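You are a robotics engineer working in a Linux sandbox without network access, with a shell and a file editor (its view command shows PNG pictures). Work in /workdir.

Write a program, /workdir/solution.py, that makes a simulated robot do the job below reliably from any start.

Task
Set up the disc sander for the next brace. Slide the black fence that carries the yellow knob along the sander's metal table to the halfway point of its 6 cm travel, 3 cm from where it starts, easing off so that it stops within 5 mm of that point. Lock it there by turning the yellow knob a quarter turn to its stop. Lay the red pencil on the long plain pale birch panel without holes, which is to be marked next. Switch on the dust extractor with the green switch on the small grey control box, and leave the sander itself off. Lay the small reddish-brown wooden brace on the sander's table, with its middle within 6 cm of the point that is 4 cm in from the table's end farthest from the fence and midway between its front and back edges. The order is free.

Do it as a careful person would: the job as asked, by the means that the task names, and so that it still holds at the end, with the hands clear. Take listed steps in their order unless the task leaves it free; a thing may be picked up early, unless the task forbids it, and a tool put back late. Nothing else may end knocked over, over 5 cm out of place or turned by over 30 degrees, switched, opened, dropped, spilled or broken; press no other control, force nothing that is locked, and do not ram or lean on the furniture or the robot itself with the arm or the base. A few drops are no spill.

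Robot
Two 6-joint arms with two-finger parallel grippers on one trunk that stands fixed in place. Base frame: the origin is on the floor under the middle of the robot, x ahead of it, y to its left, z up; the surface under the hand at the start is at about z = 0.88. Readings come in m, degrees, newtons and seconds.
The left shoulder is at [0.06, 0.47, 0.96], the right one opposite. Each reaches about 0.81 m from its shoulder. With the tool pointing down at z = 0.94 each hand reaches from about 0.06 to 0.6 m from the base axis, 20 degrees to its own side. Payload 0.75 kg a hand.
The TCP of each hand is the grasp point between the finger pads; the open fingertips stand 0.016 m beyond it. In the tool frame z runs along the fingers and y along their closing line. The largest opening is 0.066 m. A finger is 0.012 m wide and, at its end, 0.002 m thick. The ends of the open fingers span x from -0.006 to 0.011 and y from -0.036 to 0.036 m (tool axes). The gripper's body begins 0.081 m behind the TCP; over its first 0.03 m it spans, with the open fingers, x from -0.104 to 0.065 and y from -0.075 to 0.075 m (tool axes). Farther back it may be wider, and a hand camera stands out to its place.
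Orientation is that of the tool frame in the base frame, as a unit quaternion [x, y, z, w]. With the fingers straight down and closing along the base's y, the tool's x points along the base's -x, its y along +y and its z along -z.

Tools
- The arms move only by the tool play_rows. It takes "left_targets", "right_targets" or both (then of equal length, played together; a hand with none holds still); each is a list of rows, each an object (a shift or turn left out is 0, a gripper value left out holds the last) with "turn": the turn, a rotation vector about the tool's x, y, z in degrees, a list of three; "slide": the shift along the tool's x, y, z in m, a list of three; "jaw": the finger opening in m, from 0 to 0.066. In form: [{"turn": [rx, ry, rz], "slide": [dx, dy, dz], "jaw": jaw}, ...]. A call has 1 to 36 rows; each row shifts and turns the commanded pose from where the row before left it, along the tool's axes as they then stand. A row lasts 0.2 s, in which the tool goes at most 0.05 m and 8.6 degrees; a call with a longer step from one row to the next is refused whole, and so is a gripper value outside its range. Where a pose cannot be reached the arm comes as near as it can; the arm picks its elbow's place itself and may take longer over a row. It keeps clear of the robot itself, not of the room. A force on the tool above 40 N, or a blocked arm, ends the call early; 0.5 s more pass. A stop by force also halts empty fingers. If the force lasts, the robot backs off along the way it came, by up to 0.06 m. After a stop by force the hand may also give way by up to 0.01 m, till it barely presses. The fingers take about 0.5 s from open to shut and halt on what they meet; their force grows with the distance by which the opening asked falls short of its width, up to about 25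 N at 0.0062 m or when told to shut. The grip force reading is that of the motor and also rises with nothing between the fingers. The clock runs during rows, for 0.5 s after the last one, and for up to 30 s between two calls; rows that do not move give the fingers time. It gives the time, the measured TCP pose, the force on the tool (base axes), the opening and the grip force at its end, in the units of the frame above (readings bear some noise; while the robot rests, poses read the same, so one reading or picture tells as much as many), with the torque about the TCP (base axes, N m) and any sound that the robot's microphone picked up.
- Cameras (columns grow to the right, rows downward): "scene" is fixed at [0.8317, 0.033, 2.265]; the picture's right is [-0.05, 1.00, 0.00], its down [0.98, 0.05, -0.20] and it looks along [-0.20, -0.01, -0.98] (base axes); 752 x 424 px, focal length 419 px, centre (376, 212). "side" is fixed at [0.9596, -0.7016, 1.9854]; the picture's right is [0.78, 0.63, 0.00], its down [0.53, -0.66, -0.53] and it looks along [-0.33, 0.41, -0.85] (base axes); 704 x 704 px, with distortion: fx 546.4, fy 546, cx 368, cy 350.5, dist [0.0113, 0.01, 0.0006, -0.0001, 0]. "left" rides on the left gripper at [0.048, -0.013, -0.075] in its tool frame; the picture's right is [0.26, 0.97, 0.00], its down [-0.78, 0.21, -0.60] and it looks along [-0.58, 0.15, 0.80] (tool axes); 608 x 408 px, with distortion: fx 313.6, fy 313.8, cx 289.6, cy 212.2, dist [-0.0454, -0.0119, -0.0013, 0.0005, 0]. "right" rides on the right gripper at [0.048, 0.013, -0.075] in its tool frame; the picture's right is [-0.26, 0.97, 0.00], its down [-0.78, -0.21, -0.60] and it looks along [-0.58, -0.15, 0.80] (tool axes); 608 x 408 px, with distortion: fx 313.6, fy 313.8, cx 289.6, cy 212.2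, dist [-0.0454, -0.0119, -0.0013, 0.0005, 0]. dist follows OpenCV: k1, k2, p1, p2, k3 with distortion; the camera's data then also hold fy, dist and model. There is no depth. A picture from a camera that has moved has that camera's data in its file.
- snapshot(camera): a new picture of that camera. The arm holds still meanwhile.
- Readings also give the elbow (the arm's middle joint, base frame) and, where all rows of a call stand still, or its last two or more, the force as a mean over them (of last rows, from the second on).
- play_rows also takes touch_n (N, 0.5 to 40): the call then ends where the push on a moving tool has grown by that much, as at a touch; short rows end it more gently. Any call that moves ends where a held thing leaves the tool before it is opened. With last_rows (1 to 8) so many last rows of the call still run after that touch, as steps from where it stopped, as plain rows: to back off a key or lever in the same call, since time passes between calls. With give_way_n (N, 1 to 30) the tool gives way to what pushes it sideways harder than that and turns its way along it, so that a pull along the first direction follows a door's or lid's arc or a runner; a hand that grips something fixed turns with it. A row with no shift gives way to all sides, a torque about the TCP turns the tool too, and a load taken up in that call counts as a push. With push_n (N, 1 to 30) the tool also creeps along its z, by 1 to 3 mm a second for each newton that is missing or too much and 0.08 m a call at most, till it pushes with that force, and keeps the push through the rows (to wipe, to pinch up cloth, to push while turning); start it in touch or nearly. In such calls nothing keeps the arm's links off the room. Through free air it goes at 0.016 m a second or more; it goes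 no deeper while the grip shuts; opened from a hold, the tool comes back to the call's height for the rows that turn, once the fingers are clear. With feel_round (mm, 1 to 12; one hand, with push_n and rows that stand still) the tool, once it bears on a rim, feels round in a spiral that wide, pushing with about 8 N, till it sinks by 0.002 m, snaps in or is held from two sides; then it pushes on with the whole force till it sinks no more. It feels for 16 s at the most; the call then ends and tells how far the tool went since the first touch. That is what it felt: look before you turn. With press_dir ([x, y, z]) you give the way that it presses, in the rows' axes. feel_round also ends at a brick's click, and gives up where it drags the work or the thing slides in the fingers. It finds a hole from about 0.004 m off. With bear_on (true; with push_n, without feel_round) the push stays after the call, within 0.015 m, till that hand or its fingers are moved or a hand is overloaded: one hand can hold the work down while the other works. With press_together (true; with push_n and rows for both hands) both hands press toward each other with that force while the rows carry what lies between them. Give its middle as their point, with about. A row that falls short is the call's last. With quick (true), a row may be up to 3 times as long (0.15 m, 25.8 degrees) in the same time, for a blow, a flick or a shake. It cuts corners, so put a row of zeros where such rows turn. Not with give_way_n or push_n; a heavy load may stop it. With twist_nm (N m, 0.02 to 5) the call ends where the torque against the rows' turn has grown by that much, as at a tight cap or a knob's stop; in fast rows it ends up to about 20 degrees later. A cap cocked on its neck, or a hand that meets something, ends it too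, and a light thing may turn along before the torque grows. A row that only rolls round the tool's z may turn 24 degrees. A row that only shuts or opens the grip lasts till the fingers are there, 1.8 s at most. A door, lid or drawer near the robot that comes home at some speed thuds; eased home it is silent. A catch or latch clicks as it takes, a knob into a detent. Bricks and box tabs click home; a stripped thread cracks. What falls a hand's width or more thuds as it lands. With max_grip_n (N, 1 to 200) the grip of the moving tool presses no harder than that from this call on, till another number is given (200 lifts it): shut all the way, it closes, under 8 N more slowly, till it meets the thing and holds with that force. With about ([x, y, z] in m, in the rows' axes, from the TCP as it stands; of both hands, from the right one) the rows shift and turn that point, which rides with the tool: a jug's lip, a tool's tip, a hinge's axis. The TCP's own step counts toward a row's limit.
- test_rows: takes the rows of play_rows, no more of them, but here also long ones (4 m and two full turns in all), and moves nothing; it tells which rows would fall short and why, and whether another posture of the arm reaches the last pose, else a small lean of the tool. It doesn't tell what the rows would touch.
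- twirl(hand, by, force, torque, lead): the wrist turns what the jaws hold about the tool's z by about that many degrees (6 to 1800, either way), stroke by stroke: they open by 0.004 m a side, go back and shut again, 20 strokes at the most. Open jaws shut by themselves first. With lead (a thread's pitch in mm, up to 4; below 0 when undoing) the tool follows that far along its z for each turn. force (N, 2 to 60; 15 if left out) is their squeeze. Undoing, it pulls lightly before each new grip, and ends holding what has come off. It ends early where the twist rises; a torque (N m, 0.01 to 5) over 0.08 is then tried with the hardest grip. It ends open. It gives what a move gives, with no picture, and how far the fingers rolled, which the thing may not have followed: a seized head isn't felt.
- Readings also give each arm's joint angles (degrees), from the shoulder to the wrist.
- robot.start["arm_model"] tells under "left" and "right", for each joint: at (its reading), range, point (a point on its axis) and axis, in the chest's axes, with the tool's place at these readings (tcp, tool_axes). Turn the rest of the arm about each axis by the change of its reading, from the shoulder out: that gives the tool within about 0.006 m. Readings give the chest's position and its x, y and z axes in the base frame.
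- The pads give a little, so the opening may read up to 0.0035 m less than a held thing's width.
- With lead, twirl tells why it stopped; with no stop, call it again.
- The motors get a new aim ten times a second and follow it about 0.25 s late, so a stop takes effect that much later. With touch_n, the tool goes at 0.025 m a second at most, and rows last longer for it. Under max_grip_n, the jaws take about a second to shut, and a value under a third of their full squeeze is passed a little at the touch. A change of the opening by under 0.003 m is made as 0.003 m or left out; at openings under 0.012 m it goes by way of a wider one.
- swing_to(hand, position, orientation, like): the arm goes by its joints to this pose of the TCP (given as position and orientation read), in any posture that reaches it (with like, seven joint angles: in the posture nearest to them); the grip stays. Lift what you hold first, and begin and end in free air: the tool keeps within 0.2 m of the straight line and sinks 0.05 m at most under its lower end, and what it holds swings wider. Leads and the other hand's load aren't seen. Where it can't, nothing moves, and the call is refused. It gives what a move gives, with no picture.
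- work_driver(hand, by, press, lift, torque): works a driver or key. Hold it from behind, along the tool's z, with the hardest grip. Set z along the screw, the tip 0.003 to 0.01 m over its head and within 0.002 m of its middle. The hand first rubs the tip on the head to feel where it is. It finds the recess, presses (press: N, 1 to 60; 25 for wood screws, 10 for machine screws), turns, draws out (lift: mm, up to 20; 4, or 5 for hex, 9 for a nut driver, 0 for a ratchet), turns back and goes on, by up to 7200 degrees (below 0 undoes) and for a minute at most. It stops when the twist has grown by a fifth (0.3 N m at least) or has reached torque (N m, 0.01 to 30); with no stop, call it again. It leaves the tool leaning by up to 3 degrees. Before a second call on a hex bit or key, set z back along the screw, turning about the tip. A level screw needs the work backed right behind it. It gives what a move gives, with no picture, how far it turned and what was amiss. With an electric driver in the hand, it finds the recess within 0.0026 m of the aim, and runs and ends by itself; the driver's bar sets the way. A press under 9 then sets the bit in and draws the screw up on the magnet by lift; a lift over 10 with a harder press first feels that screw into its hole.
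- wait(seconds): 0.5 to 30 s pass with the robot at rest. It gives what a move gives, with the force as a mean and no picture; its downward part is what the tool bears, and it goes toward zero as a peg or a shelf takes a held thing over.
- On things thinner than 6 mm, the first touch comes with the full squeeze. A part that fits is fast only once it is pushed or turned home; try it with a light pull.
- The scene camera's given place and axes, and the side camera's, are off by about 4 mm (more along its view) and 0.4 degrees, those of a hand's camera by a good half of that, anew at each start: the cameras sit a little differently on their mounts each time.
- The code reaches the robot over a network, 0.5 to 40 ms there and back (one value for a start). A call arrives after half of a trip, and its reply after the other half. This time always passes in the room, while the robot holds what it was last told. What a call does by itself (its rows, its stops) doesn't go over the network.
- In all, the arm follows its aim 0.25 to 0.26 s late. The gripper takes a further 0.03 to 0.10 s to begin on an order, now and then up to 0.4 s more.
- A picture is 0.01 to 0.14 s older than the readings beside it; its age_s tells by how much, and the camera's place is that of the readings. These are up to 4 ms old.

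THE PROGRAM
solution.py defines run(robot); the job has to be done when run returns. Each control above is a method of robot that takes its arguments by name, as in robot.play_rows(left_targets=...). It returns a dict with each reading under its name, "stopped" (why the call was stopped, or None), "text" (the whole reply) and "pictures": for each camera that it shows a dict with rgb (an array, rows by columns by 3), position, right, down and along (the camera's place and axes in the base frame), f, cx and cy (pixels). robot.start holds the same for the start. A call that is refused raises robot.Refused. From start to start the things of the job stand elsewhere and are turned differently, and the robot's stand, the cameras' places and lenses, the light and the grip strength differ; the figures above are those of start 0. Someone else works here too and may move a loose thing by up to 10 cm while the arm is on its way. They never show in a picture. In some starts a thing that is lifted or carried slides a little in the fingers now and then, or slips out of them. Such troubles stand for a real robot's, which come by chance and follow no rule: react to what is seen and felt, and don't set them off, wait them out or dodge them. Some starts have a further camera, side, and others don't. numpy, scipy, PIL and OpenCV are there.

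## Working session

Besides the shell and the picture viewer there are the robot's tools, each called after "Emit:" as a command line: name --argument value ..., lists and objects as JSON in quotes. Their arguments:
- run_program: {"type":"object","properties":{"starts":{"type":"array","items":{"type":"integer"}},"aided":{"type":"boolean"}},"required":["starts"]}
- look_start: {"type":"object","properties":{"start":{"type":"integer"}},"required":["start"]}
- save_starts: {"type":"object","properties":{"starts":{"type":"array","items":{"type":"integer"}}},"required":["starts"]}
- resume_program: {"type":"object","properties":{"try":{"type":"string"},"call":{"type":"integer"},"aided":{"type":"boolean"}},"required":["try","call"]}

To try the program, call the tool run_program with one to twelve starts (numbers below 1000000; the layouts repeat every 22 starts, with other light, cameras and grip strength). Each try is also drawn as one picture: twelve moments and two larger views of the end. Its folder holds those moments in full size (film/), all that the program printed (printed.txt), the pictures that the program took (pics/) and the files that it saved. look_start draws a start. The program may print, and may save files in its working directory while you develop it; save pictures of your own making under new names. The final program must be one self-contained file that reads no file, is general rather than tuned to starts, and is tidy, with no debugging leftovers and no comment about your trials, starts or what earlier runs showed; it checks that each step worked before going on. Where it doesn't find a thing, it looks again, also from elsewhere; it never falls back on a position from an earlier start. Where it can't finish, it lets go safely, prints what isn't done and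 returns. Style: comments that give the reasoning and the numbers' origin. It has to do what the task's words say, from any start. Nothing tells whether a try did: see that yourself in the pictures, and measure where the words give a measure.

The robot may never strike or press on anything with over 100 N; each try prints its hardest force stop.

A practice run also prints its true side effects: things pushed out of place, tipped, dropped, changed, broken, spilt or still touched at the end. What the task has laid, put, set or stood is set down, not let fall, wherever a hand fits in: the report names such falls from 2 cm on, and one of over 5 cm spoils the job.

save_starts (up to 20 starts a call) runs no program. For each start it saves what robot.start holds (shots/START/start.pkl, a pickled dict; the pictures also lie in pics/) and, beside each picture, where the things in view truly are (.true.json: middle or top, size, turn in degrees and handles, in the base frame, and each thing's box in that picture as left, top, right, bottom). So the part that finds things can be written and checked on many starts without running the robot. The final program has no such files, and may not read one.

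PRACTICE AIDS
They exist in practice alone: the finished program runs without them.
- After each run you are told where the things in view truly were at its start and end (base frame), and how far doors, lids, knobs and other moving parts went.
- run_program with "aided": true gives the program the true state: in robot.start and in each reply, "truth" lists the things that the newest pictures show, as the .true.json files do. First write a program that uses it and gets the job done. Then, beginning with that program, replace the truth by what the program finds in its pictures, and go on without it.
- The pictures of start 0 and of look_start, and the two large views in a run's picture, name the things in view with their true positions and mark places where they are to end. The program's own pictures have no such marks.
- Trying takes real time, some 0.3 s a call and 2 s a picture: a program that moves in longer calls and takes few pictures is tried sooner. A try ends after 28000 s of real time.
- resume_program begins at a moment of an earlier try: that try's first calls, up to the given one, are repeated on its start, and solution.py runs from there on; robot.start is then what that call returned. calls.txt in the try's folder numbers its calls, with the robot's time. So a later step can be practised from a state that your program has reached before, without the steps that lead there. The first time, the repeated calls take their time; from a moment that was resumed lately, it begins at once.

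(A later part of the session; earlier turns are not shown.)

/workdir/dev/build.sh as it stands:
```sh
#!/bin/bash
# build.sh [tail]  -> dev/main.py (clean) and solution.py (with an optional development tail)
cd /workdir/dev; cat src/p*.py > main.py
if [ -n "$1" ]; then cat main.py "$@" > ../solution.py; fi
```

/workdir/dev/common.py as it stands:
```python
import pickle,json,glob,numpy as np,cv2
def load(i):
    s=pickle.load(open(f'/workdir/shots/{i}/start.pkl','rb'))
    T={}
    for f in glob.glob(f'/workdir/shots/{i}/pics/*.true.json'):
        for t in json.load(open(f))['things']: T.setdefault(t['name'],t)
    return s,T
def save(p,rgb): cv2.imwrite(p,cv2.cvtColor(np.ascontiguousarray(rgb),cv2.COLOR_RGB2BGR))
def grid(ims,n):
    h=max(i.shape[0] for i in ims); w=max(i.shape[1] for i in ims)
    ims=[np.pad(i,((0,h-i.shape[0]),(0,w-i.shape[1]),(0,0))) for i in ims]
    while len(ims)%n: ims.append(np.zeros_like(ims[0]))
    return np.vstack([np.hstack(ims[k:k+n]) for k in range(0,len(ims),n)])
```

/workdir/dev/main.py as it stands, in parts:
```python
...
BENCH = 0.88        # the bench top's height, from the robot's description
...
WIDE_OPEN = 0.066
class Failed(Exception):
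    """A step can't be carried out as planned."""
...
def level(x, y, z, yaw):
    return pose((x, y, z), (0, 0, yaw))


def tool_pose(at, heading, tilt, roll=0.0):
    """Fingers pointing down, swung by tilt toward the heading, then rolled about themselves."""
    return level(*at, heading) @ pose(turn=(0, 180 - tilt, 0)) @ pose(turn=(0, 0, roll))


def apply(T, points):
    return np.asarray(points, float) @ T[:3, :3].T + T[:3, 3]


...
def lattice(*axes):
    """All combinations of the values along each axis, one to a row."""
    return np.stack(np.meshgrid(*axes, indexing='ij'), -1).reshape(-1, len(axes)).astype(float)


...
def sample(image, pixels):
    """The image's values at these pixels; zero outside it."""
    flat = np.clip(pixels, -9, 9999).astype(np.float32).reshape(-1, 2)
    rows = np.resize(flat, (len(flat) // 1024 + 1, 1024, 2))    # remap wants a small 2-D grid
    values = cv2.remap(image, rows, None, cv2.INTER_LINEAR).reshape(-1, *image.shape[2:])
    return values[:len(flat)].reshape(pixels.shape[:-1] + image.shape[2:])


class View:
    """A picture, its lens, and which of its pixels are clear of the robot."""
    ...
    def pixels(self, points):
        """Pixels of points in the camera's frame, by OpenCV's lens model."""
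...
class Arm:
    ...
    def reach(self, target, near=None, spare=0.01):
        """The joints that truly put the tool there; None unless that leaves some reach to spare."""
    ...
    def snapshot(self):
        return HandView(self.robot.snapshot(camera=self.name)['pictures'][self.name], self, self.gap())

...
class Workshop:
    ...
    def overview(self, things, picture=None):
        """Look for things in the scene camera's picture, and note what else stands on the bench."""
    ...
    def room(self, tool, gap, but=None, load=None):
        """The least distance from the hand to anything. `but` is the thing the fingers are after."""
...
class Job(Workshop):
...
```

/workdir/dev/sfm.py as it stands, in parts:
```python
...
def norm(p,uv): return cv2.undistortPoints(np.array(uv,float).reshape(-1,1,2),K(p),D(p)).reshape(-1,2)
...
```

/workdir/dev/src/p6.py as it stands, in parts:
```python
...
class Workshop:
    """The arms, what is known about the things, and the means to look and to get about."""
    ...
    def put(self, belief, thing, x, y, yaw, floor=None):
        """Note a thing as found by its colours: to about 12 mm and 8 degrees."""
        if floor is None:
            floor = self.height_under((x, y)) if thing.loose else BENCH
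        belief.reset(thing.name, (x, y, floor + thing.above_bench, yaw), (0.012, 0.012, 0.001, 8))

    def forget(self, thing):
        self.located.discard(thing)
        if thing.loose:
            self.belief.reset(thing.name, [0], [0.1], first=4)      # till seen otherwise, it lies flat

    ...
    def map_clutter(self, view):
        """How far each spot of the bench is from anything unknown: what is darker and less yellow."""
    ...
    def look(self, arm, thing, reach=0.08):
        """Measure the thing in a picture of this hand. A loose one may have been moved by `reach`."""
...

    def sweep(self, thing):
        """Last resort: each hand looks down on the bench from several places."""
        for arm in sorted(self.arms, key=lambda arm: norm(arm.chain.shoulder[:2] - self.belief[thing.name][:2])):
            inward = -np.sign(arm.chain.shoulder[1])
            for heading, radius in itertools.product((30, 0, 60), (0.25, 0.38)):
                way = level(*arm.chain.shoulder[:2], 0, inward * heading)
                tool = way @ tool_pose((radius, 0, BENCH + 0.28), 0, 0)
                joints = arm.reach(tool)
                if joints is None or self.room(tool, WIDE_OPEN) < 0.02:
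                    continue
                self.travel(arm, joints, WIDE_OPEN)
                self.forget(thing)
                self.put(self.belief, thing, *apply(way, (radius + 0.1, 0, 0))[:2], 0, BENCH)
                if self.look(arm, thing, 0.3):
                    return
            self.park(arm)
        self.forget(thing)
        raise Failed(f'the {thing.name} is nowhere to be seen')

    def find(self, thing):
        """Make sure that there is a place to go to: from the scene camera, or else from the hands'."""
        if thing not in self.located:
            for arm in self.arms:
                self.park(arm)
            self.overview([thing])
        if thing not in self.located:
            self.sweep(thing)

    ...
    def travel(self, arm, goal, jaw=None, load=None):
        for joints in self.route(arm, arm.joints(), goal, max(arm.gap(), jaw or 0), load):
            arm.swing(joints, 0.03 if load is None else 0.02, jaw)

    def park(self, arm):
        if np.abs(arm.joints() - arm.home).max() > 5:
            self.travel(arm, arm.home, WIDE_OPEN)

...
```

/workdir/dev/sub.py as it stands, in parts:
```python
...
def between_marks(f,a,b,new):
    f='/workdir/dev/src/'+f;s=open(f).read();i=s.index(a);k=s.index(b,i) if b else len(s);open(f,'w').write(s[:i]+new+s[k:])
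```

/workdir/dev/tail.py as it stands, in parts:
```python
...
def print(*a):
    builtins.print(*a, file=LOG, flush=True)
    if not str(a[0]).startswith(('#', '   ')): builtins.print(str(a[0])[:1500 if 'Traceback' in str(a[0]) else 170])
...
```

```bash
cd /workdir/dev; cat t_route.py | head -40; cat sub.py; ls; ls /workdir/shots | head -50 | tr '\n' ' '
```

```text
import sys,time,types,pickle,os
from main import *
from common import *
np.set_printoptions(suppress=True,linewidth=200,precision=2)
for i in map(int,sys.argv[1:]):
    s,T=load(i);job=Job(types.SimpleNamespace(start=s,Refused=KeyError));job.overview(job.things,s['pictures']['scene'])
    job.belief.reset('sander',(.03,90),(1,1),4); out=f'{i:2d}'
    for th,rests in((job.pencil,job.pencil_rests),(job.brace,job.brace_rests)):
        arm,g,_=job.plan(th,job.arms,list(rests()))
        c,r=job.best_rest(arm,th,g,list(rests()));P=job.frame(th)@g;Q=r@g
        job.located.discard(th)
        ld = apply(inv(g), lattice(spread(th.solids[0].half[0], 7), *[spread(th.body.half[1], 2)] * 2)); ld2=np.vstack([ld, ld + (0, 0, 0.02)])
        a,b=job.need(arm,job.above(arm,P)),job.need(arm,job.above(arm,Q)); gap=2*th.body.half[1]
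        t0=time.time(); st=[a]+job.route(arm,a,b,gap,ld2); dt=time.time()-t0
        Ts=[arm.true_pose(x+u*(y-x),job.belief) for x,y in zip(st,st[1:]) for u in np.linspace(0,1,40)]
        rooms=[job.room(T,gap,load=ld) for T in Ts]; pl=np.array([T[:3,3] for T in Ts])
        out+=f' | {th.name[:3]} n{len(st)-1} room {rooms[0]*1e3:.0f} {min(rooms)*1e3:.0f} {rooms[-1]*1e3:.0f} zmax {pl[:,2].max():.3f} xmin {pl[:,0].min():.2f} roll {b[5]-a[5]:4.0f} {dt:.1f}s'
        job.put(job.belief,th,*r[:2,3],turn_of(r)[2],r[2,3]-th.above_bench); job.located.add(th)
    print(out,flush=True)
def sub(f,a,b):
    f='/workdir/dev/src/'+f;s=open(f).read();assert s.count(a)==1,(f,a,s.count(a));open(f,'w').write(s.replace(a,b))
def between_marks(f,a,b,new):
    f='/workdir/dev/src/'+f;s=open(f).read();i=s.index(a);k=s.index(b,i) if b else len(s);open(f,'w').write(s[:i]+new+s[k:])
anchor.py
build.sh
common.py
dims.py
dims2.py
dims3.py
e1.py
e2.py
e3.py
e4.py
errfit.py
exp1.py
exp_drop.py
exp_drop2.py
exp_knob.py
fing.py
knobs.py
lib0.py
lib1.py
main.py
map.pkl
ortho.py
replay.py
sfm.py
sfm_005_start0.pkl
show.sh
src
stats.py
sub.py
summ.py
t_col.py
t_hand.py
t_plan.py
t_route.py
t_scene.py
t_scores.py
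t_show.py
t_stance.py
t_still.py
t_turns.py
tail.py
vis.py
0 1 10 11 12 13 14 15 16 17 18 19 2 20 21 22 23 24 25 26 27 28 29 3 30 31 32 33 34 35 36 37 38 39 4 5 6 7 8 9 
```

```bash
cd /workdir/dev; cat > t_sweep.py <<'E'
import sys,time,types,pickle,os
from main import *
from common import *
np.set_printoptions(suppress=True,linewidth=200,precision=2)
s,T=load(int(sys.argv[1]));job=Job(types.SimpleNamespace(start=s,Refused=KeyError));job.overview(job.things,s['pictures']['scene'])
print(job.arms[0].chain.range)
xs=np.arange(.225,.75,.025); ys=np.arange(-.75,.76,.025)
G=lattice(xs,ys,[BENCH]); cov=np.zeros(len(G),int)
for arm in job.arms:
    inward=-np.sign(arm.chain.shoulder[1])
    for radius,heading,tilt in eval(sys.argv[2]):
        way=level(*arm.chain.shoulder[:2],0,inward*heading)
        tool=way@tool_pose((radius,0,BENCH+float(sys.argv[3])),0,tilt)
        j=arm.reach(tool); room=job.room(tool,WIDE_OPEN)
        print(arm.name,radius,heading,tilt,j,round(room,3))
        if j is None or room<.02: continue
        P=apply(inv(tool@arm.mount),G)
        cov+=(sample(arm.open_view,arm.lens.pixels(P))>.9)&(P[:,2]>0)&(norm(P,axis=1)<.6)
for r in cov.reshape(len(xs),-1)[::-1]: print(''.join(str(min(v,9)) if v else '.' for v in r[::-1]))
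E
./build.sh; python t_sweep.py 19 "[(r,h,t) for (r,t),h in itertools.product(((.25,0),(.38,0)),(30,0,60))]" .28 | tail -22;  python t_sweep.py 19 "[(r,h,t) for (r,t),h in itertools.product(((.25,-20),(.36,0)),(60,30,0))]" .28
```

```text
right 0.38 60 0 [ 60.     8.16  60.1   -0.01 111.79  -0.05] 0.186
...1112222222222111111111111112111111111111112222222221111...
...122322222223322222111111112221111111122222322222222222....
..112333222222332233222211111222211112222322222222222332211..
.1111333322222222333222222111123111222222321222222223332111..
..111333332222221333322222222212222222223321122222233322111..
...1123333322333133332222233321133322222333113222233332111...
...2213333333333133333222334322224332223333213223333332122...
..1122333333443343333322334433223333322333321223333333222....
..1122433333444343344433334323432333343444333343333333321....
1112234433334444544444533432344422333454444444443333333321111
1112224443334445554445433322444442233345444544443333433221111
1112223444444455543334433224444444223344333454443344433211111
1112223334454443443344442244444444422444433443334444333211111
1111223333233343344355543444444444444555534433433223333211111
2222332222233333335555544554444444554545555333333222222322222
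2221222222223333333556545555554555555556453333333222222211221
1111222222222333332243334555566555554333422333332222222211111
1111111112222222222222224444565554444222222222222222111111111
1111111111...11222222233333344544333332222222211...1111111111
1111111.........12222223333333333333332222221.........1111111
1111.............111222233333121333332222111.............111.
[[-175.  175.]
 [-104.   70.]
 [   2.  178.]
 [-175.  175.]
 [-105.  126.]
 [-175.  175.]]
left 0.25 60 -20 None 0.246
left 0.25 30 -20 None 0.254
left 0.25 0 -20 None 0.264
left 0.36 60 0 [ 60.01   3.7   65.97  -0.   110.37  -0.04] 0.206
left 0.36 30 0 [ 30.01   3.7   65.97  -0.   110.37  -0.04] 0.223
left 0.36 0 0 [  0.01   3.7   65.97  -0.   110.37  -0.04] 0.264
right 0.25 60 -20 None 0.196
right 0.25 30 -20 None 0.174
right 0.25 0 -20 None 0.156
right 0.36 60 0 [ 60.     3.71  65.98  -0.01 110.36  -0.05] 0.197
right 0.36 30 0 [ 30.     3.71  65.98  -0.01 110.36  -0.05] 0.14
right 0.36 0 0 [ -0.     3.71  65.98  -0.01 110.36  -0.05] 0.189
..11111111111111.111111111111...111111111111.11111111111111..
...1111111111111.111111111111121111111111111.1111111111111...
...1122111111111.121111111111222111111111111.111111111211....
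....22221111111..222111111111222111111111221..11111112211....
....12222111111..222111111111232111111111221..1111112221.....
.....2222211111.1222111111122222221111111221..111112222......
.....1222221111.1222211111222221222111112222..111122222......
.....1222222211.2222211112221222122211112222...11222221......
.....1222222221122222211222122221122321122221..22222221......
11....2222222222223333222211222221122323333211222222221.....1
1111112222222223333333322112222221112333333332222222221111111
1111112222222233333332321112222222111232333332222222221111111
1111112222222223322223321122222222211133222233222222211111111
1111111111222111222223322222222222222233322221112221111111111
111111111.....111222333322222222222223333222111.....111111111
11111.............2233333332222222333333322.............11111
11.................12233333333233333333222.................1.
....................111223333433333322111....................
.....................1111112333332111111.....................
......................11111111111111111......................
.......................111111...111111.......................
```

```bash
cd /workdir/dev; sed -i 's/,0,tilt)/,0,0,tilt)/' t_sweep.py; python t_sweep.py 19 "[(r,h,t) for (r,t),h in itertools.product(((.33,0),(.38,160)),(60,30,0))]" .28;  python t_sweep.py 19 "[(.36,h,t) for h,t in itertools.product((55,10),(0,120,-120))]" .28 | tail -22
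```

```text
[[-175.  175.]
 [-104.   70.]
 [   2.  178.]
 [-175.  175.]
 [-105.  126.]
 [-175.  175.]]
left 0.33 60 0 [ 60.01  -2.51  73.56  -0.   108.99  -0.04] 0.229
left 0.33 30 0 [ 30.01  -2.51  73.56  -0.   108.99  -0.04] 0.244
left 0.33 0 0 [  0.01  -2.51  73.56  -0.   108.99  -0.04] 0.264
left 0.38 60 160 [  60.01    8.08   60.18   -0.02  111.69 -160.05] 0.225
left 0.38 30 160 [  30.01    8.08   60.18   -0.02  111.69 -160.05] 0.233
left 0.38 0 160 [   0.01    8.08   60.18   -0.02  111.69 -160.05] 0.264
right 0.33 60 0 [ 60.    -2.5   73.57  -0.01 108.98  -0.05] 0.209
right 0.33 30 0 [ 30.    -2.5   73.57  -0.01 108.98  -0.05] 0.165
right 0.33 0 0 [ -0.    -2.5   73.57  -0.01 108.98  -0.05] 0.174
right 0.38 60 160 [ 60.01   8.09  60.19   0.01 111.68 159.97] 0.182
right 0.38 30 160 [ 30.01   8.09  60.19   0.01 111.68 159.97] 0.131
right 0.38 0 160 [  0.01   8.09  60.19   0.01 111.68 159.97] 0.173
.11111111111111121111111111.......1111111111211111111111111..
..111111111111111111111111111...111111111111111111111111111..
...111111111111111111111111111.111111111111111111111111111...
...112111111111122111111111111211111111111111111111111121....
....2221111111112221222111111121111111111122..11111111221....
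....1222111111112222222221111322111111111122..1111111222.....
....1222221111112333222222212222211111111122..1111223221.....
....11222221111133332222223332222221111113222.111233322......
.....1222222111233332222233233222122111123222..22332222......
.....1222222223333333222332333222212211233222.123322222.....1
.....12222223343333443323222222222112223442223333222233111111
1111122222233344444443221122222322211324544555443333332222222
1111122223333444444333222333333322211145545555333333332222111
1111112244444455543333323333333332221244344455433333321111111
1111112234444345544334433333333333222456444444323333211111111
1111222333222244555334443333333333222466444443321112221111111
11122211..11111233554444444333333343666544422222221111.111111
112111.....11111233445544444443444456665431111333333221...11.
..111......11111222344433233454445555444422222333333331......
..1........111122222344422222134443554432222223333333322.....
...........111122222334432222...23455332122222333333332221...
right 0.36 10 -120 [  10.03    3.67   66.02   -0.05  110.28 -120.03] 0.199
.......11111111111111....111............1111111111111........
........111111111122211111111...........1111111111111........
........1111111221221111111111.111111111122121111111211......
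.......1111111122322111111111222.1111111122321111111111......
.......1121111222322111111..22222..1111111232111111211.......
.......112211122333111111.122222211.11111133311111111........
1.......1121112233311111.11222222222.1111123311111211.......1
111......23311223322111.2212222222222.11122332111331......111
111111...3332123332211.122322222223221.1122333112333...111111
111111111233332333222..122322222222221..222333123332111111111
111111112233344433222.11232222222223211.122333333332211111111
111111112333344443333223442222222334332233334443333221111111.
11112223333334544433344444222222223444343334445433333321111..
1222222333333445444323344433332223444433234445443333332222211
1222222322223333333332444334444444444442333333333222232222111
1111112222223333323333333344456544444333333233333222222111111
1111112222233333332333333334556555334433332333333322222111111
1111112222233323333233335444446444445444323333233322222111111
1111112222333222333223555444434344445554333322223332222111111
1111112222333222233434454444332334444544453322212332222111111
1111112223321123334454444444332334444444554333211223222111111
```

```bash
cd /workdir/dev; python - <<'E'
from sub import *
between_marks('p6.py','    def sweep(self, thing):','    def find(self, thing):','''    def sweep(self, thing):
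        """Last resort: each hand looks down on the bench from several places.

        The camera looks well ahead of the fingers. To see the strip along the bench's front,
        which the parked hands hide from the scene camera, the hand is rolled round.
        """
        for arm in sorted(self.arms, key=lambda arm: norm(arm.chain.shoulder[:2] - self.belief[thing.name][:2])):
            inward = -np.sign(arm.chain.shoulder[1])
            for (radius, roll), heading in itertools.product(((0.33, 0), (0.38, 160)), (30, 0, 60)):
                way = level(*arm.chain.shoulder[:2], 0, inward * heading)
                tool = way @ tool_pose((radius, 0, BENCH + 0.28), 0, 0, inward * roll)
                joints = arm.reach(tool)
                if joints is None or self.room(tool, WIDE_OPEN) < 0.02:
                    continue
                self.travel(arm, joints, WIDE_OPEN)
                self.forget(thing)
                self.put(self.belief, thing, *apply(tool, (-0.1, 0, 0))[:2], 0, BENCH)
                if self.look(arm, thing, 0.3):
                    return
            self.park(arm)
        self.forget(thing)
        raise Failed(f'the {thing.name} is nowhere to be seen')

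''')
E
cat > exp_sweep.py <<'E'

# ---- scene camera made to miss the loose things ----
_ov = Workshop.overview
def overview(self, things, picture=None):
    _ov(self, things, picture)
    for t in things:
        if t.loose:
            print('# hidden', t.name, self.belief[t.name][:4])
            self.forget(t); self.put(self.belief, t, 0.5, 0.0, 0)
    self.map_clutter(View(picture or self.robot.snapshot(camera='scene')['pictures']['scene']))
Workshop.overview = overview
Job.set_fence = Job.switch_on = lambda self: None
E
./build.sh tail.py exp_sweep.py
```

```text
(no output)
```

Emit:
run_program --starts '[3,9,14]' --aided true

```text
start 3: the program ran to its end; ended at 194 s after 106 calls; force stops 1, the hardest at 40 N; side effects: fence lock was not taken as far as it goes; picture: runs/025_start3/film.png
truly, at the start (base frame, m): sander fence middle [0.496, -0.002, 1.072], slid to 0.0 (shut 0.0, open 0.06); fence lock middle [0.483, -0.001, 1.098], turned to 0.0 degrees (shut 0.0, open 90.0); pencil middle [0.331, -0.169, 0.884], turned 18.0 degrees; birch back panel middle [0.816, -0.395, 0.884], turned -1.0 degrees; hardwood brace middle [0.44, -0.426, 0.895], turned -6.0 degrees; sander table top [0.493, -0.115, 1.062], turned -90.0 degrees; tape measure middle [0.3, -0.55, 0.913], turned -90.0 degrees
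truly, at the end (base frame, m): sander fence middle [0.496, -0.002, 1.072], slid to 0.0 (shut 0.0, open 0.06); fence lock middle [0.483, -0.001, 1.098], turned to 0.0 degrees (shut 0.0, open 90.0); pencil middle [0.58, -0.375, 0.893], turned -104.0 degrees; birch back panel middle [0.816, -0.395, 0.884], turned -1.0 degrees; hardwood brace middle [0.483, -0.125, 1.077], turned 61.0 degrees; sander table top [0.493, -0.115, 1.062], turned -90.0 degrees; tape measure middle [0.3, -0.55, 0.913], turned -90.0 degrees
truly, parts that move: sander fence slides from 0 (shut) to 60 (open) mm: 0 at the start, 0 to 0 on the way, 0 at the end; fence lock turns from 0 (shut) to 90 (open) degrees: 0 at the start, 0 to 0 on the way, 0 at the end; extractor switch turns from -22 (shut) to 22 (open) degrees: -22 at the start, -22 to -22 on the way, -22 at the end; sanding disc turns from 0 (shut) to 360 (open) degrees: -0 at the start, -0 to -0 on the way, -0 at the end; sander switch turns from -22 (shut) to 22 (open) degrees: -22 at the start, -22 to -22 on the way, -22 at the end; blast gate slides from 0 (shut) to 70 (open) mm: 0 at the start, 0 to 0 on the way, 0 at the end
Carrying the brace: the right arm was stopped: stopped in row 18 (right hand): the force on the tool passed its limit at 40 N (the readings are from after the stop); the

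start 9: the program ran to its end; ended at 232 s after 119 calls; force stops 1, the hardest at 40 N; side effects: fence lock was not taken as far as it goes; picture: runs/025_start9/film.png
truly, at the start (base frame, m): sander fence middle [0.496, -0.102, 1.072], slid to 0.0 (shut 0.0, open 0.06); fence lock middle [0.483, -0.101, 1.098], turned to 0.0 degrees (shut 0.0, open 90.0); pencil middle [0.253, -0.508, 0.884], turned 102.0 degrees; birch back panel middle [0.816, -0.495, 0.884], turned -1.0 degrees; extractor switch middle [0.607, 0.12, 0.957], turned to -22.0 degrees (shut -22.0, open 22.0); hardwood brace middle [0.438, -0.496, 0.895], turned -168.0 degrees; sander table top [0.493, -0.215, 1.062], turned -90.0 degrees; tape measure middle [0.3, -0.65, 0.913], turned -90.0 degrees; sanding disc middle [0.551, -0.18, 1.07], turned to -0.0 degrees (shut 0.0, open 360.0); sander switch middle [0.61, -0.18, 1.159], turned to -22.0 degrees (shut -22.0, open 22.0)
truly, at the end (base frame, m): sander fence middle [0.496, -0.102, 1.072], slid to 0.0 (shut 0.0, open 0.06); fence lock middle [0.483, -0.101, 1.098], turned to 0.0 degrees (shut 0.0, open 90.0); pencil middle [0.575, -0.494, 0.893], turned 75.0 degrees; birch back panel middle [0.816, -0.495, 0.884], turned -1.0 degrees; extractor switch middle [0.607, 0.12, 0.957], turned to -22.0 degrees (shut -22.0, open 22.0); hardwood brace middle [0.469, -0.244, 1.077], turned -134.0 degrees; sander table top [0.493, -0.215, 1.062], turned -90.0 degrees; tape measure middle [0.3, -0.65, 0.913], turned -90.0 degrees; sanding disc middle [0.551, -0.18, 1.07], turned to -0.0 degrees (shut 0.0, open 360.0); sander switch middle [0.61, -0.18, 1.159], turned to -22.0 degrees (shut -22.0, open 22.0)
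truly, parts that move: sander fence slides from 0 (shut) to 60 (open) mm: 0 at the start, 0 to 0 on the way, 0 at the end; fence lock turns from 0 (shut) to 90 (open) degrees: 0 at the start, 0 to 0 on the way, 0 at the end; extractor switch turns from -22 (shut) to 22 (open) degrees: -22 at the start, -22 to -22 on the way, -22 at the end; sanding disc turns from 0 (shut) to 360 (open) degrees: -0 at the start, -0 to -0 on the way, -0 at the end; sander switch turns from -22 (shut) to 22 (open) degrees: -22 at the start, -22 to -22 on the way, -22 at the end
Carrying the brace: the right arm was stopped: stopped in row 17 (right hand): the force on the tool passed its limit at 40 N (the readings are from after the stop); the

start 14: the program ran to its end; ended at 213 s after 113 calls; force stops 1, the hardest at 40 N; side effects: fence lock was not taken as far as it goes; picture: runs/025_start14/film.png
truly, at the start (base frame, m): sander fence middle [0.496, 0.048, 1.072], slid to 0.0 (shut 0.0, open 0.06); fence lock middle [0.483, 0.049, 1.098], turned to 0.0 degrees (shut 0.0, open 90.0); pencil middle [0.33, -0.272, 0.884], turned -25.0 degrees; birch back panel middle [0.816, -0.345, 0.884], turned -1.0 degrees; extractor switch middle [0.607, 0.27, 0.957], turned to -22.0 degrees (shut -22.0, open 22.0); hardwood brace middle [0.461, -0.266, 0.895], turned 106.0 degrees; sander table top [0.493, -0.065, 1.062], turned -90.0 degrees; tape measure middle [0.3, -0.5, 0.913], turned -90.0 degrees
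truly, at the end (base frame, m): sander fence middle [0.496, 0.048, 1.072], slid to 0.0 (shut 0.0, open 0.06); fence lock middle [0.483, 0.05, 1.098], turned to 0.0 degrees (shut 0.0, open 90.0); pencil middle [0.56, -0.301, 0.893], turned -73.0 degrees; birch back panel middle [0.819, -0.344, 0.884], turned -2.0 degrees; extractor switch middle [0.607, 0.27, 0.957], turned to -22.0 degrees (shut -22.0, open 22.0); hardwood brace middle [0.484, -0.081, 1.077], turned -122.0 degrees; sander table top [0.492, -0.064, 1.062], turned -90.0 degrees; tape measure middle [0.3, -0.5, 0.913], turned -90.0 degrees
truly, parts that move: sander fence slides from 0 (shut) to 60 (open) mm: 0 at the start, 0 to 0 on the way, 0 at the end; fence lock turns from 0 (shut) to 90 (open) degrees: 0 at the start, 0 to 0 on the way, 0 at the end; extractor switch turns from -22 (shut) to 22 (open) degrees: -22 at the start, -22 to -22 on the way, -22 at the end; sander switch turns from -22 (shut) to 22 (open) degrees: -22 at the start, -22 to -22 on the way, -22 at the end; sanding disc turns from 0 (shut) to 360 (open) degrees: -0 at the start, -0 to -0 on the way, -0 at the end
Trying to lay the brace on the sander's table: no grip on the brace is within reach
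Carrying the brace: the right arm was stopped: stopped in row 18 (right hand): the force on the tool passed its limit at 40 N (the readings are from after the stop); the
```

```bash
cd /workdir/runs; for n in 3 9 14; do echo == $n; grep -v '^   ' 025_start$n/log.txt | cut -c1-190; grep -B4 -A6 'passed its limit' 025_start$n/log.txt | cut -c1-170; done
```

```text
== 3
# hidden brace [ 0.44 -0.42  0.9  -6.  ]
# hidden pencil [ 0.31 -0.18  0.88 18.27]
# hidden pencil [ 0.31 -0.18  0.88 18.8 ]
#1 l pen NO q [ 0.  -0.6 -0.6  0. ] sup [0.] u 0.0 [432.4 255.  884. ] [0. 0.] d [0. 0. 0.]  true [0.331, -0.169, 0.884] 18.0
#2 l pen NO q [0.33 0.   0.   0.44] sup [0.44] u 0.2 [490. 470. 884.] [0. 0.] d [0. 0. 0.]  true [0.331, -0.169, 0.884] 18.0
#3 l pen ok q [0.   0.66 0.66 0.88] sup [0.88] u 0.4 [ 336.1 -190.4  884. ] [18.8 -0. ] d [-282.5  -92.6   -4.6]  true [0.331, -0.169, 0.884] 18.0
#4 r pan ok q [0.86 0.86 0.86] sup [0.86] u 1.0 [ 571.2 -388.9  889. ] [1.] d [ 6.4 15.8 -0.3] 
#5 r pen ok q [0.88 0.88 0.88 0.89] sup [0.89] u 1.2 [ 333.7 -172.   883.7] [19.7  0. ] d [ 1.4 24.4  4.2]  true [0.331, -0.169, 0.884] 18.0
#6 r pen ok q [0.84 0.84 0.84 0.82] sup [0.85] u 1.7 [ 335.  -172.8  883.4] [18.1 -0. ] d [-2.  -1.9  2.3]  true [0.331, -0.169, 0.884] 18.0
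#7 r pen ok q [0.88 0.88 0.88 0.88] sup [0.88] u 0.7 [ 573.4 -386.1  893. ] [-104.7   -0. ] d [3.2 1.8 0.4]  true [0.58, -0.375, 0.893] -104.0
# hidden brace [ 0.44 -0.42  0.9  -5.64]
#8 l bra NO q [ 0.15 -0.92 -0.92  0.34] sup [0.35] u 0.8 [432.4 255.  895. ] [0. 0.] d [0. 0. 0.]  true [0.44, -0.426, 0.895] -6.0
#9 l bra NO q [ 0.48 -0.15 -0.13  0.38] sup [0.6] u 6.2 [490. 470. 895.] [0. 0.] d [0. 0. 0.]  true [0.44, -0.426, 0.895] -6.0
#10 l bra NO q [ 0.01 -0.19 -0.09  0.31] sup [0.31] u 0.8 [275.   97.6 895. ] [0. 0.] d [0. 0. 0.]  true [0.44, -0.426, 0.895] -6.0
#11 l bra NO q [ 0.37 -0.79 -0.38  0.33] sup [0.38] u 1.8 [324.8 356.6 895. ] [0. 0.] d [0. 0. 0.]  true [0.44, -0.426, 0.895] -6.0
#12 l bra NO q [0.06 0.23 0.23 0.41] sup [0.42] u 0.5 [346.  504.2 895. ] [0. 0.] d [0. 0. 0.]  true [0.44, -0.426, 0.895] -6.0
#13 l bra NO q [ 0.08 -0.01 -0.02  0.45] sup [0.49] u 3.4 [232.6 239.4 895. ] [0. 0.] d [0. 0. 0.]  true [0.44, -0.426, 0.895] -6.0
#14 r bra ok q [0.05 0.41 0.41 0.87] sup [0.87] u 0.7 [ 430.  -429.7  895. ] [-6.4 -0. ] d [  89.7 -153.2   -0.2]  true [0.44, -0.426, 0.895] -6.0
#15 r san ok q [0.76 0.76 0.76] sup [0.74 0.88 0.82] u 2.6 [ 476.7   -8.7 1100. ] [ 1.4 -0.1 -0.9] d [ 3.6 -2.2 -8.6]  true 0.0 true 0.0
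#16 r bra ok q [0.85 0.85 0.85 0.85] sup [0.85] u 1.2 [ 436.9 -431.3  895.2] [-4.9  0. ] d [ 1.9  2.2 -1.9]  true [0.44, -0.426, 0.895] -6.0
#17 r bra ok q [0.85 0.85 0.85 0.6 ] sup [0.85] u 0.9 [ 437.  -431.2  895.3] [-4.9  0. ] d [ 1.1 -0.1 -1.3]  true [0.44, -0.426, 0.895] -6.0
Carrying the brace: the right arm was stopped: stopped in row 18 (right hand): the force on the tool passed its limit at 40 N (the readings are from after the stop); the commanded pose is no
#h18 brace q [0.7  0.82 0.72] fit [ 0.53  0.88 -0.3   8.48] true [-5.11  0.74  4.78]
#19 r bra ok q [0.74 0.4  0.39 0.41] sup [0.74] u 0.5 [ 479.4 -134.5 1076.9] [61.5 -0. ] d [ 3.7  5.1 -1.7]  true [0.483, -0.125, 1.077] 61.0
# still pencil
# still brace
# still pencil
# still brace
   157.1 r nudge<lower n4 at [ 418.3 -430.8  908.5] lag [-0.2 -0.1  0.1  0.9 -0.1 -0.9] F [3. 2. 7.] gap 0.0519 
   158.4 r nudge<lower n4 at [ 418.5 -431.2  906.7] lag [-0.2 -0.1  0.1  0.7 -0.  -0.9] F [1. 2. 8.] gap 0.0519 
   159.9 r grip<pick n1 at [ 418.6 -431.9  906.5] lag [-0.3 -0.1  0.1  0.6 -0.  -0.5] F [-2. -1.  4.] gap 0.029 
   161.7 r move<carry n6 at [ 405.6 -434.   932.2] lag [-0.4  1.7  0.7  0.5  0.2 -0.7] F [ -0.  -1. -13.] gap 0.029  held [-13.   5.  21.]
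   165.8 r swing<travel n19 at [ 512.  -231.9 1095.6] lag [-7.6 -0.9  5.4 -6.8 -2.5  7. ] F [14.  4.  9.] gap 0.0296 stopped in row 18 (right hand): the force on the tool
Carrying the brace: the right arm was stopped: stopped in row 18 (right hand): the force on the tool passed its limit at 40 N (the readings are from after the stop); the 
   166.5 r grip<carry n1 at [ 512.5 -232.5 1093.6] lag [-0.  -0.   0.4 -0.1 -0.4  0.1] F [15.  4.  9.] gap 0.0296 
   168.3 r swing<travel n6 at [ 447.7 -261.2 1111.6] lag [ 0.4  0.7  0.2  0.5 -0.3 -0.5] F [17.  8.  7.] gap 0.0293  held [-14.   1.  24.]
   170.3 r swing<travel n7 at [ 462.3 -151.9 1126.9] lag [ 0.5 -1.3  1.4 -0.2 -0.6 -0.1] F [-18. -12. -13.] gap 0.0293  held [-13.   0.  24.]
#h18 brace q [0.7  0.82 0.72] fit [ 0.53  0.88 -0.3   8.48] true [-5.11  0.74  4.78]
   172.4 r move<lower n6 at [ 471.7 -144.4 1111.7] lag [ 0.7 -0.9 -0.1 -0.1  0.2 -0.2] F [3. 3. 8.] gap 0.0293  held [-13.   1.  24.]
   173.4 r settle<move n2 at [ 477.2 -149.7 1105.5] lag [ 0.6 -1.1  0.1  0.3 -0.  -0.7] F [3. 2. 6.] gap 0.0293  held [-13.   0.  24.]
== 9
# hidden brace [ 0.44 -0.48  0.9  10.8 ]
# hidden pencil [  0.26  -0.5    0.88 -78.8 ]
# hidden pencil [  0.26  -0.5    0.88 -78.8 ]
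#1 l pen NO q [ 0.34  0.01 -0.    0.32] sup [0.34] u 1.1 [432.5 255.  884. ] [0. 0.] d [0. 0. 0.]  true [0.253, -0.508, 0.884] 102.0
#2 l pen NO q [0.32 0.   0.   0.44] sup [0.44] u 1.2 [490.1 470.  884. ] [0. 0.] d [0. 0. 0.]  true [0.253, -0.508, 0.884] 102.0
#3 l pen NO q [ 0.   -0.02 -0.01  0.34] sup [0.35] u 2.3 [275.1  97.6 884. ] [0. 0.] d [0. 0. 0.]  true [0.253, -0.508, 0.884] 102.0
#4 l pen NO q [0. 0. 0. 0.] sup [0.] u 0.0 [324.9 356.6 884. ] [0. 0.] d [0. 0. 0.]  true [0.253, -0.508, 0.884] 102.0
#5 l pen NO q [0.   0.   0.   0.02] sup [0.02] u 0.1 [346.1 504.2 884. ] [0. 0.] d [0. 0. 0.]  true [0.253, -0.508, 0.884] 102.0
#6 l pen NO q [0.04 0.   0.   0.01] sup [0.04] u 0.9 [232.7 239.4 884. ] [0. 0.] d [0. 0. 0.]  true [0.253, -0.508, 0.884] 102.0
#7 r pen NO q [0.03 0.02 0.02 0.02] sup [0.03] u 0.2 [ 432.5 -255.   884. ] [0. 0.] d [0. 0. 0.]  true [0.253, -0.508, 0.884] 102.0
#8 r pen NO q [0.19 0.06 0.06 0.04] sup [0.2] u 1.5 [ 490.1 -470.   884. ] [0. 0.] d [0. 0. 0.]  true [0.253, -0.508, 0.884] 102.0
#9 r pen NO q [0.05 0.03 0.03 0.05] sup [0.05] u 0.2 [275.1 -97.6 884. ] [0. 0.] d [0. 0. 0.]  true [0.253, -0.508, 0.884] 102.0
#10 r pen ok q [0.   0.57 0.57 0.91] sup [0.91] u 0.4 [ 262.2 -512.3  884. ] [-77.5  -0. ] d [-160.    49.7    3.8]  true [0.253, -0.508, 0.884] 102.0
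#11 r pan ok q [0.89 0.89 0.89] sup [0.89] u 0.7 [ 578.2 -489.3  889.1] [-0.] d [ 7.1 -3.2  0.5] 
#12 r pen ok q [0.91 0.91 0.91 0.92] sup [0.92] u 0.6 [ 256.7 -504.8  883.9] [-78.1   0. ] d [-4.5  8.4  1. ]  true [0.253, -0.508, 0.884] 102.0
#13 r pen ok q [0.89 0.89 0.89 0.85] sup [0.9] u 1.4 [ 255.4 -503.2  883.8] [-78.4   0. ] d [-2.1 -1.4  0.2]  true [0.253, -0.508, 0.884] 102.0
#14 r pen ok q [0.91 0.91 0.91 0.91] sup [0.91] u 0.2 [ 580.2 -489.4  893. ] [-105.    0.] d [-0.6 -2.5  0.2]  true [0.575, -0.494, 0.893] 75.0
# hidden brace [ 0.44 -0.48  0.9  11.87]
#15 l bra NO q [ 0.39 -0.16 -0.14  0.21] sup [0.4] u 1.6 [432.5 255.  895. ] [0. 0.] d [0. 0. 0.]  true [0.438, -0.496, 0.895] -168.0
#16 l bra NO q [0.58 0.27 0.27 0.68] sup [0.7] u 2.4 [490.1 470.  895. ] [0. 0.] d [0. 0. 0.]  true [0.438, -0.496, 0.895] -168.0
#17 l bra NO q [ 0.18 -0.16 -0.14  0.34] sup [0.34] u 0.8 [275.1  97.6 895. ] [0. 0.] d [0. 0. 0.]  true [0.438, -0.496, 0.895] -168.0
#18 l bra NO q [ 0.29 -0.17 -0.14  0.3 ] sup [0.3] u 0.3 [324.9 356.6 895. ] [0. 0.] d [0. 0. 0.]  true [0.438, -0.496, 0.895] -168.0
#19 l bra NO q [0.11 0.27 0.3  0.32] sup [0.32] u 1.2 [346.1 504.2 895. ] [0. 0.] d [0. 0. 0.]  true [0.438, -0.496, 0.895] -168.0
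#20 l bra NO q [ 0.    0.   -0.02  0.11] sup [0.11] u 0.9 [232.7 239.4 895. ] [0. 0.] d [0. 0. 0.]  true [0.438, -0.496, 0.895] -168.0
#21 r bra ok q [0.15 0.   0.   0.87] sup [0.88] u 0.5 [ 439.6 -497.4  894.9] [12.7 -0. ] d [ 115.2 -214.4    3.6]  true [0.438, -0.496, 0.895] -168.0
#22 r san ok q [0.85 0.25 0.25] sup [0.84 0.91 0.9 ] u 1.5 [ 483.4  -98.  1100.1] [ 0.6 -0.1 -0.8] d [ 4.3 -9.2 -2.9]  true 0.0 true 0.0
#23 r bra ok q [0.89 0.89 0.89 0.89] sup [0.89] u 0.4 [ 441.  -495.6  894.9] [12.9 -0. ] d [ 1.2  2.1 -0.1]  true [0.438, -0.496, 0.895] -168.0
#24 r bra ok q [0.88 0.88 0.88 0.88] sup [0.88] u 0.9 [ 441.1 -495.5  895. ] [12.9 -0. ] d [ 0.1  0.1 -1.2]  true [0.438, -0.496, 0.895] -168.0
Carrying the brace: the right arm was stopped: stopped in row 17 (right hand): the force on the tool passed its limit at 40 N (the readings are from after the stop); the commanded pose is no
#h25 brace q [0.6  0.63 0.61] fit [-9.07  0.6  -1.25  0.13] true [ 0.73 -0.21  0.54]
#26 r bra ok q [0.86 0.86 0.86 0.86] sup [0.86] u 0.7 [ 471.9 -242.2 1077.1] [46. -0.] d [ 7.8  0.6 -1.6]  true [0.469, -0.244, 1.077] -134.0
# still pencil
# still brace
# still pencil
# still brace
   198.0 r move<lower n5 at [ 441.3 -496.   906.9] lag [ 0.   0.1  0.2  0.1  0.1 -0.2] F [3. 0. 6.] gap 0.052 
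   199.3 r nudge<lower n4 at [ 440.8 -496.2  904.9] lag [-0.  -0.   0.3  0.1  0.  -0.1] F [0. 1. 6.] gap 0.052 
   200.8 r grip<pick n1 at [ 441.  -496.7  904.8] lag [-0.1  0.   0.2  0.1  0.  -0.2] F [-8.  2.  4.] gap 0.029 
   202.5 r move<carry n6 at [ 428.5 -496.5  930. ] lag [ 0.1  1.9  0.8 -0.1 -0.1  0.2] F [-1.  0. -9.] gap 0.029  held [5. 0. 9.]
   206.5 r swing<travel n18 at [ 501.  -312.1 1108.2] lag [-8.  -0.6  3.5 -3.6 -1.5  2.2] F [15.  5. 10.] gap 0.0296 stopped in row 17 (right hand): the force on the tool
Carrying the brace: the right arm was stopped: stopped in row 17 (right hand): the force on the tool passed its limit at 40 N (the readings are from after the stop); the 
   207.2 r grip<carry n1 at [ 501.  -312.3 1108. ] lag [-0.  -0.   0.1  0.  -0.   0. ] F [7. 1. 4.] gap 0.0294 
   208.9 r swing<travel n5 at [ 467.8 -237.9 1127.3] lag [ 0.3 -0.4 -0.3 -0.1  0.4  0. ] F [-18. -10. -15.] gap 0.0292  held [ 5. -0. 11.]
#h25 brace q [0.6  0.63 0.61] fit [-9.07  0.6  -1.25  0.13] true [ 0.73 -0.21  0.54]
   210.9 r move<lower n6 at [ 468.5 -238.8 1112.4] lag [ 0.7  0.3 -0.6  0.4  0.2 -0. ] F [16. 11. 14.] gap 0.029  held [ 5. -0. 11.]
   211.9 r settle<move n2 at [ 471.7 -242.6 1106.1] lag [ 0.8  0.   0.1  0.5 -0.3 -0.4] F [16. 10. 14.] gap 0.029  held [ 5. -0. 10.]
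   212.8 r settle<move n2 at [ 471.  -244.1 1103.2] lag [ 0.7 -0.1 -0.1  0.6  0.  -0.4] F [14. 10. 14.] gap 0.0292  held [ 5.  0. 10.]
== 14
# hidden brace [  0.46  -0.26   0.9  -74.36]
# hidden pencil [  0.33  -0.27   0.88 -24.4 ]
# hidden pencil [  0.33  -0.27   0.88 -24.4 ]
#1 l pen NO q [0.   0.   0.   0.02] sup [0.02] u 0.1 [432.5 254.9 884. ] [0. 0.] d [0. 0. 0.]  true [0.33, -0.272, 0.884] -25.0
#2 l pen NO q [0.6  0.34 0.31 0.42] sup [0.61] u 1.9 [490.1 469.9 884. ] [0. 0.] d [0. 0. 0.]  true [0.33, -0.272, 0.884] -25.0
#3 l pen NO q [0.05 0.   0.   0.12] sup [0.12] u 0.1 [275.1  97.5 884. ] [0. 0.] d [0. 0. 0.]  true [0.33, -0.272, 0.884] -25.0
#4 l pen NO q [0. 0. 0. 0.] sup [0.] u 0.0 [324.9 356.5 884. ] [0. 0.] d [0. 0. 0.]  true [0.33, -0.272, 0.884] -25.0
#5 l pen NO q [0.   0.07 0.07 0.34] sup [0.34] u 0.6 [346.1 504.1 884. ] [0. 0.] d [0. 0. 0.]  true [0.33, -0.272, 0.884] -25.0
#6 l pen NO q [0.03 0.   0.   0.  ] sup [0.03] u 0.6 [232.7 239.3 884. ] [0. 0.] d [0. 0. 0.]  true [0.33, -0.272, 0.884] -25.0
#7 r pen ok q [0.35 0.84 0.84 0.89] sup [0.89] u 0.7 [ 419.1 -258.4  883.9] [-23.7   0. ] d [90.3 17.3 33.9]  true [0.33, -0.272, 0.884] -25.0
#8 r pan NO q [0.25 0.52 0.52] sup [0.6] u 5.1 [ 569.3 -337.3  889. ] [-1.9] d [0. 0. 0.] 
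#9 r pan ok q [0.23 0.63 0.63] sup [0.69] u 4.8 [ 608.1 -327.   889. ] [-1.2] d [-19.1 -59.  -15.3] 
#10 r pen ok q [0.89 0.89 0.89 0.88] sup [0.91] u 2.4 [ 388.1 -264.8  884.1] [-23.3   0. ] d [-2.   9.6 -9.9]  true [0.33, -0.272, 0.884] -25.0
#11 r pen ok q [0.9  0.9  0.9  0.89] sup [0.92] u 2.7 [ 384.9 -266.9  884.3] [-27.4   0. ] d [-0.  -7.6 -2. ]  true [0.33, -0.272, 0.884] -25.0
#12 r pen ok q [0.88 0.87 0.87 0.88] sup [0.88] u 0.5 [ 595.  -327.3  892.9] [-77.1  -0. ] d [-1.5  2.1  1.7]  true [0.56, -0.301, 0.893] -73.0
# hidden brace [  0.46  -0.26   0.9  -74.36]
#13 l bra NO q [0.11 0.07 0.06 0.09] sup [0.11] u 1.2 [432.5 254.9 895. ] [0. 0.] d [0. 0. 0.]  true [0.461, -0.266, 0.895] 106.0
#14 l bra ok q [0.34 0.53 0.53 0.73] sup [0.8] u 4.8 [817.5 760.6 894.9] [2. 0.] d [-352.1  325.5   38.6]  true [0.461, -0.266, 0.895] 106.0
Trying to lay the brace on the sander's table: no grip on the brace is within reach
# hidden brace [  0.46  -0.26   0.9  -74.71]
#15 l bra NO q [ 0.04 -0.77 -0.78  0.22] sup [0.22] u 1.5 [432.5 254.9 895. ] [0. 0.] d [0. 0. 0.]  true [0.461, -0.266, 0.895] 106.0
#16 l bra NO q [ 0.02 -0.27 -0.27  0.41] sup [0.42] u 1.4 [490.1 469.9 895. ] [0. 0.] d [0. 0. 0.]  true [0.461, -0.266, 0.895] 106.0
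#17 l bra NO q [0.   0.   0.   0.09] sup [0.09] u 0.4 [275.1  97.5 895. ] [0. 0.] d [0. 0. 0.]  true [0.461, -0.266, 0.895] 106.0
#18 l bra NO q [ 0.12 -0.07 -0.04  0.18] sup [0.18] u 0.7 [324.9 356.5 895. ] [0. 0.] d [0. 0. 0.]  true [0.461, -0.266, 0.895] 106.0
#19 l bra NO q [0.04 0.3  0.3  0.49] sup [0.49] u 1.0 [346.1 504.1 895. ] [0. 0.] d [0. 0. 0.]  true [0.461, -0.266, 0.895] 106.0
#20 l bra NO q [ 0.11 -0.05 -0.04  0.2 ] sup [0.2] u 0.9 [232.7 239.3 895. ] [0. 0.] d [0. 0. 0.]  true [0.461, -0.266, 0.895] 106.0
#21 r bra ok q [0.09 0.48 0.48 0.81] sup [0.87] u 4.7 [ 499.9 -270.7  896. ] [-78.1   0. ] d [-57.3 -44.8 -20.1]  true [0.461, -0.266, 0.895] 106.0
#22 r san ok q [0.71 0.54 0.54 0.69 0.67 0.64 0.58] sup [0.77 0.74 0.75] u 3.8 [ 504.6   50.7 1100.6] [-2.2 -0.  -0.7] d [-20.  -27.1  -4. ]  true 0.0 true 0.0
#23 r bra ok q [0.79 0.79 0.79 0.82] sup [0.85] u 3.1 [ 481.6 -267.5  895.1] [-75.6  -0. ] d [-3.2 12.1 14.5]  true [0.461, -0.266, 0.895] 106.0
#24 r bra ok q [0.83 0.83 0.83 0.65] sup [0.83] u 0.8 [ 481.5 -267.5  895.1] [-75.6  -0. ] d [-0.6 -0.2 -0.9]  true [0.461, -0.266, 0.895] 106.0
Carrying the brace: the right arm was stopped: stopped in row 18 (right hand): the force on the tool passed its limit at 40 N (the readings are from after the stop); the commanded pose is no
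#h25 brace q [0.22 0.22 0.23] fit [ 6.77 -1.13  7.38 -3.13] true [ 13.39  15.33 -15.2 ]
#26 r bra ok q [0.83 0.83 0.83 0.83] sup [0.84] u 0.7 [ 504.6  -78.6 1077.7] [-123.5    0. ] d [ 2.3 -3.8 -4. ]  true [0.484, -0.081, 1.077] -122.0
# still pencil
# still brace
# still pencil
# still brace
   176.7 r move<lower n5 at [ 480.9 -272.   908.4] lag [ 0.   0.2 -0.1 -0.3  0.5  0.1] F [2. 1. 5.] gap 0.052 
   178.1 r nudge<lower n4 at [ 481.3 -272.5  906.2] lag [ 0.   0.3 -0.2 -0.5  0.6  0.3] F [-1. -0.  5.] gap 0.052 
   179.0 r grip<pick n1 at [ 481.6 -272.4  906. ] lag [-0.1  0.3 -0.  -0.   0.3  0.1] F [ 0. -1.  6.] gap 0.0292 
   180.8 r move<carry n6 at [ 470.9 -276.9  927.6] lag [ 0.2  2.7  0.7 -0.1 -0.2 -0.4] F [  0.   1. -10.] gap 0.0292  held [-3. 20. 16.]
   184.9 r swing<travel n23 at [ 522.  -144.1 1055.8] lag [ -7.4   0.7   9.1   2.1   1.2 -16.7] F [10.  6.  5.] gap 0.0292 stopped in row 18 (right hand): the force on th
Carrying the brace: the right arm was stopped: stopped in row 18 (right hand): the force on the tool passed its limit at 40 N (the readings are from after the stop); the 
   185.7 r grip<carry n1 at [ 521.7 -144.2 1055. ] lag [-0.1  0.   0.1  0.3 -0.  -0.1] F [9. 7. 5.] gap 0.029 
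   187.5 r swing<travel n6 at [ 515.1 -107.7 1127.5] lag [-2.6  1.4  0.7 -1.7  0.1 -3.2] F [10. -9. -9.] gap 0.0298  held [18. 15. -2.]
#h25 brace q [0.22 0.22 0.23] fit [ 6.77 -1.13  7.38 -3.13] true [ 13.39  15.33 -15.2 ]
   190.0 r move<lower n8 at [ 501.5  -81.8 1120. ] lag [-0.4 -1.9  0.3 -0.4 -0.3 -0.3] F [ 0. -4.  6.] gap 0.029  held [16. 16. -4.]
   190.9 r settle<move n2 at [ 500.2  -76.3 1110.1] lag [-0.3 -1.8  0.2 -0.  -0.6 -0.3] F [2. 0. 8.] gap 0.0292  held [14. 15. -4.]
   191.9 r settle<move n2 at [ 500.4  -75.7 1105.7] lag [ 0.  -2.   0.8  0.5 -1.  -0.5] F [-2. -0.  6.] gap 0.029  held [13. 16. -4.]
```

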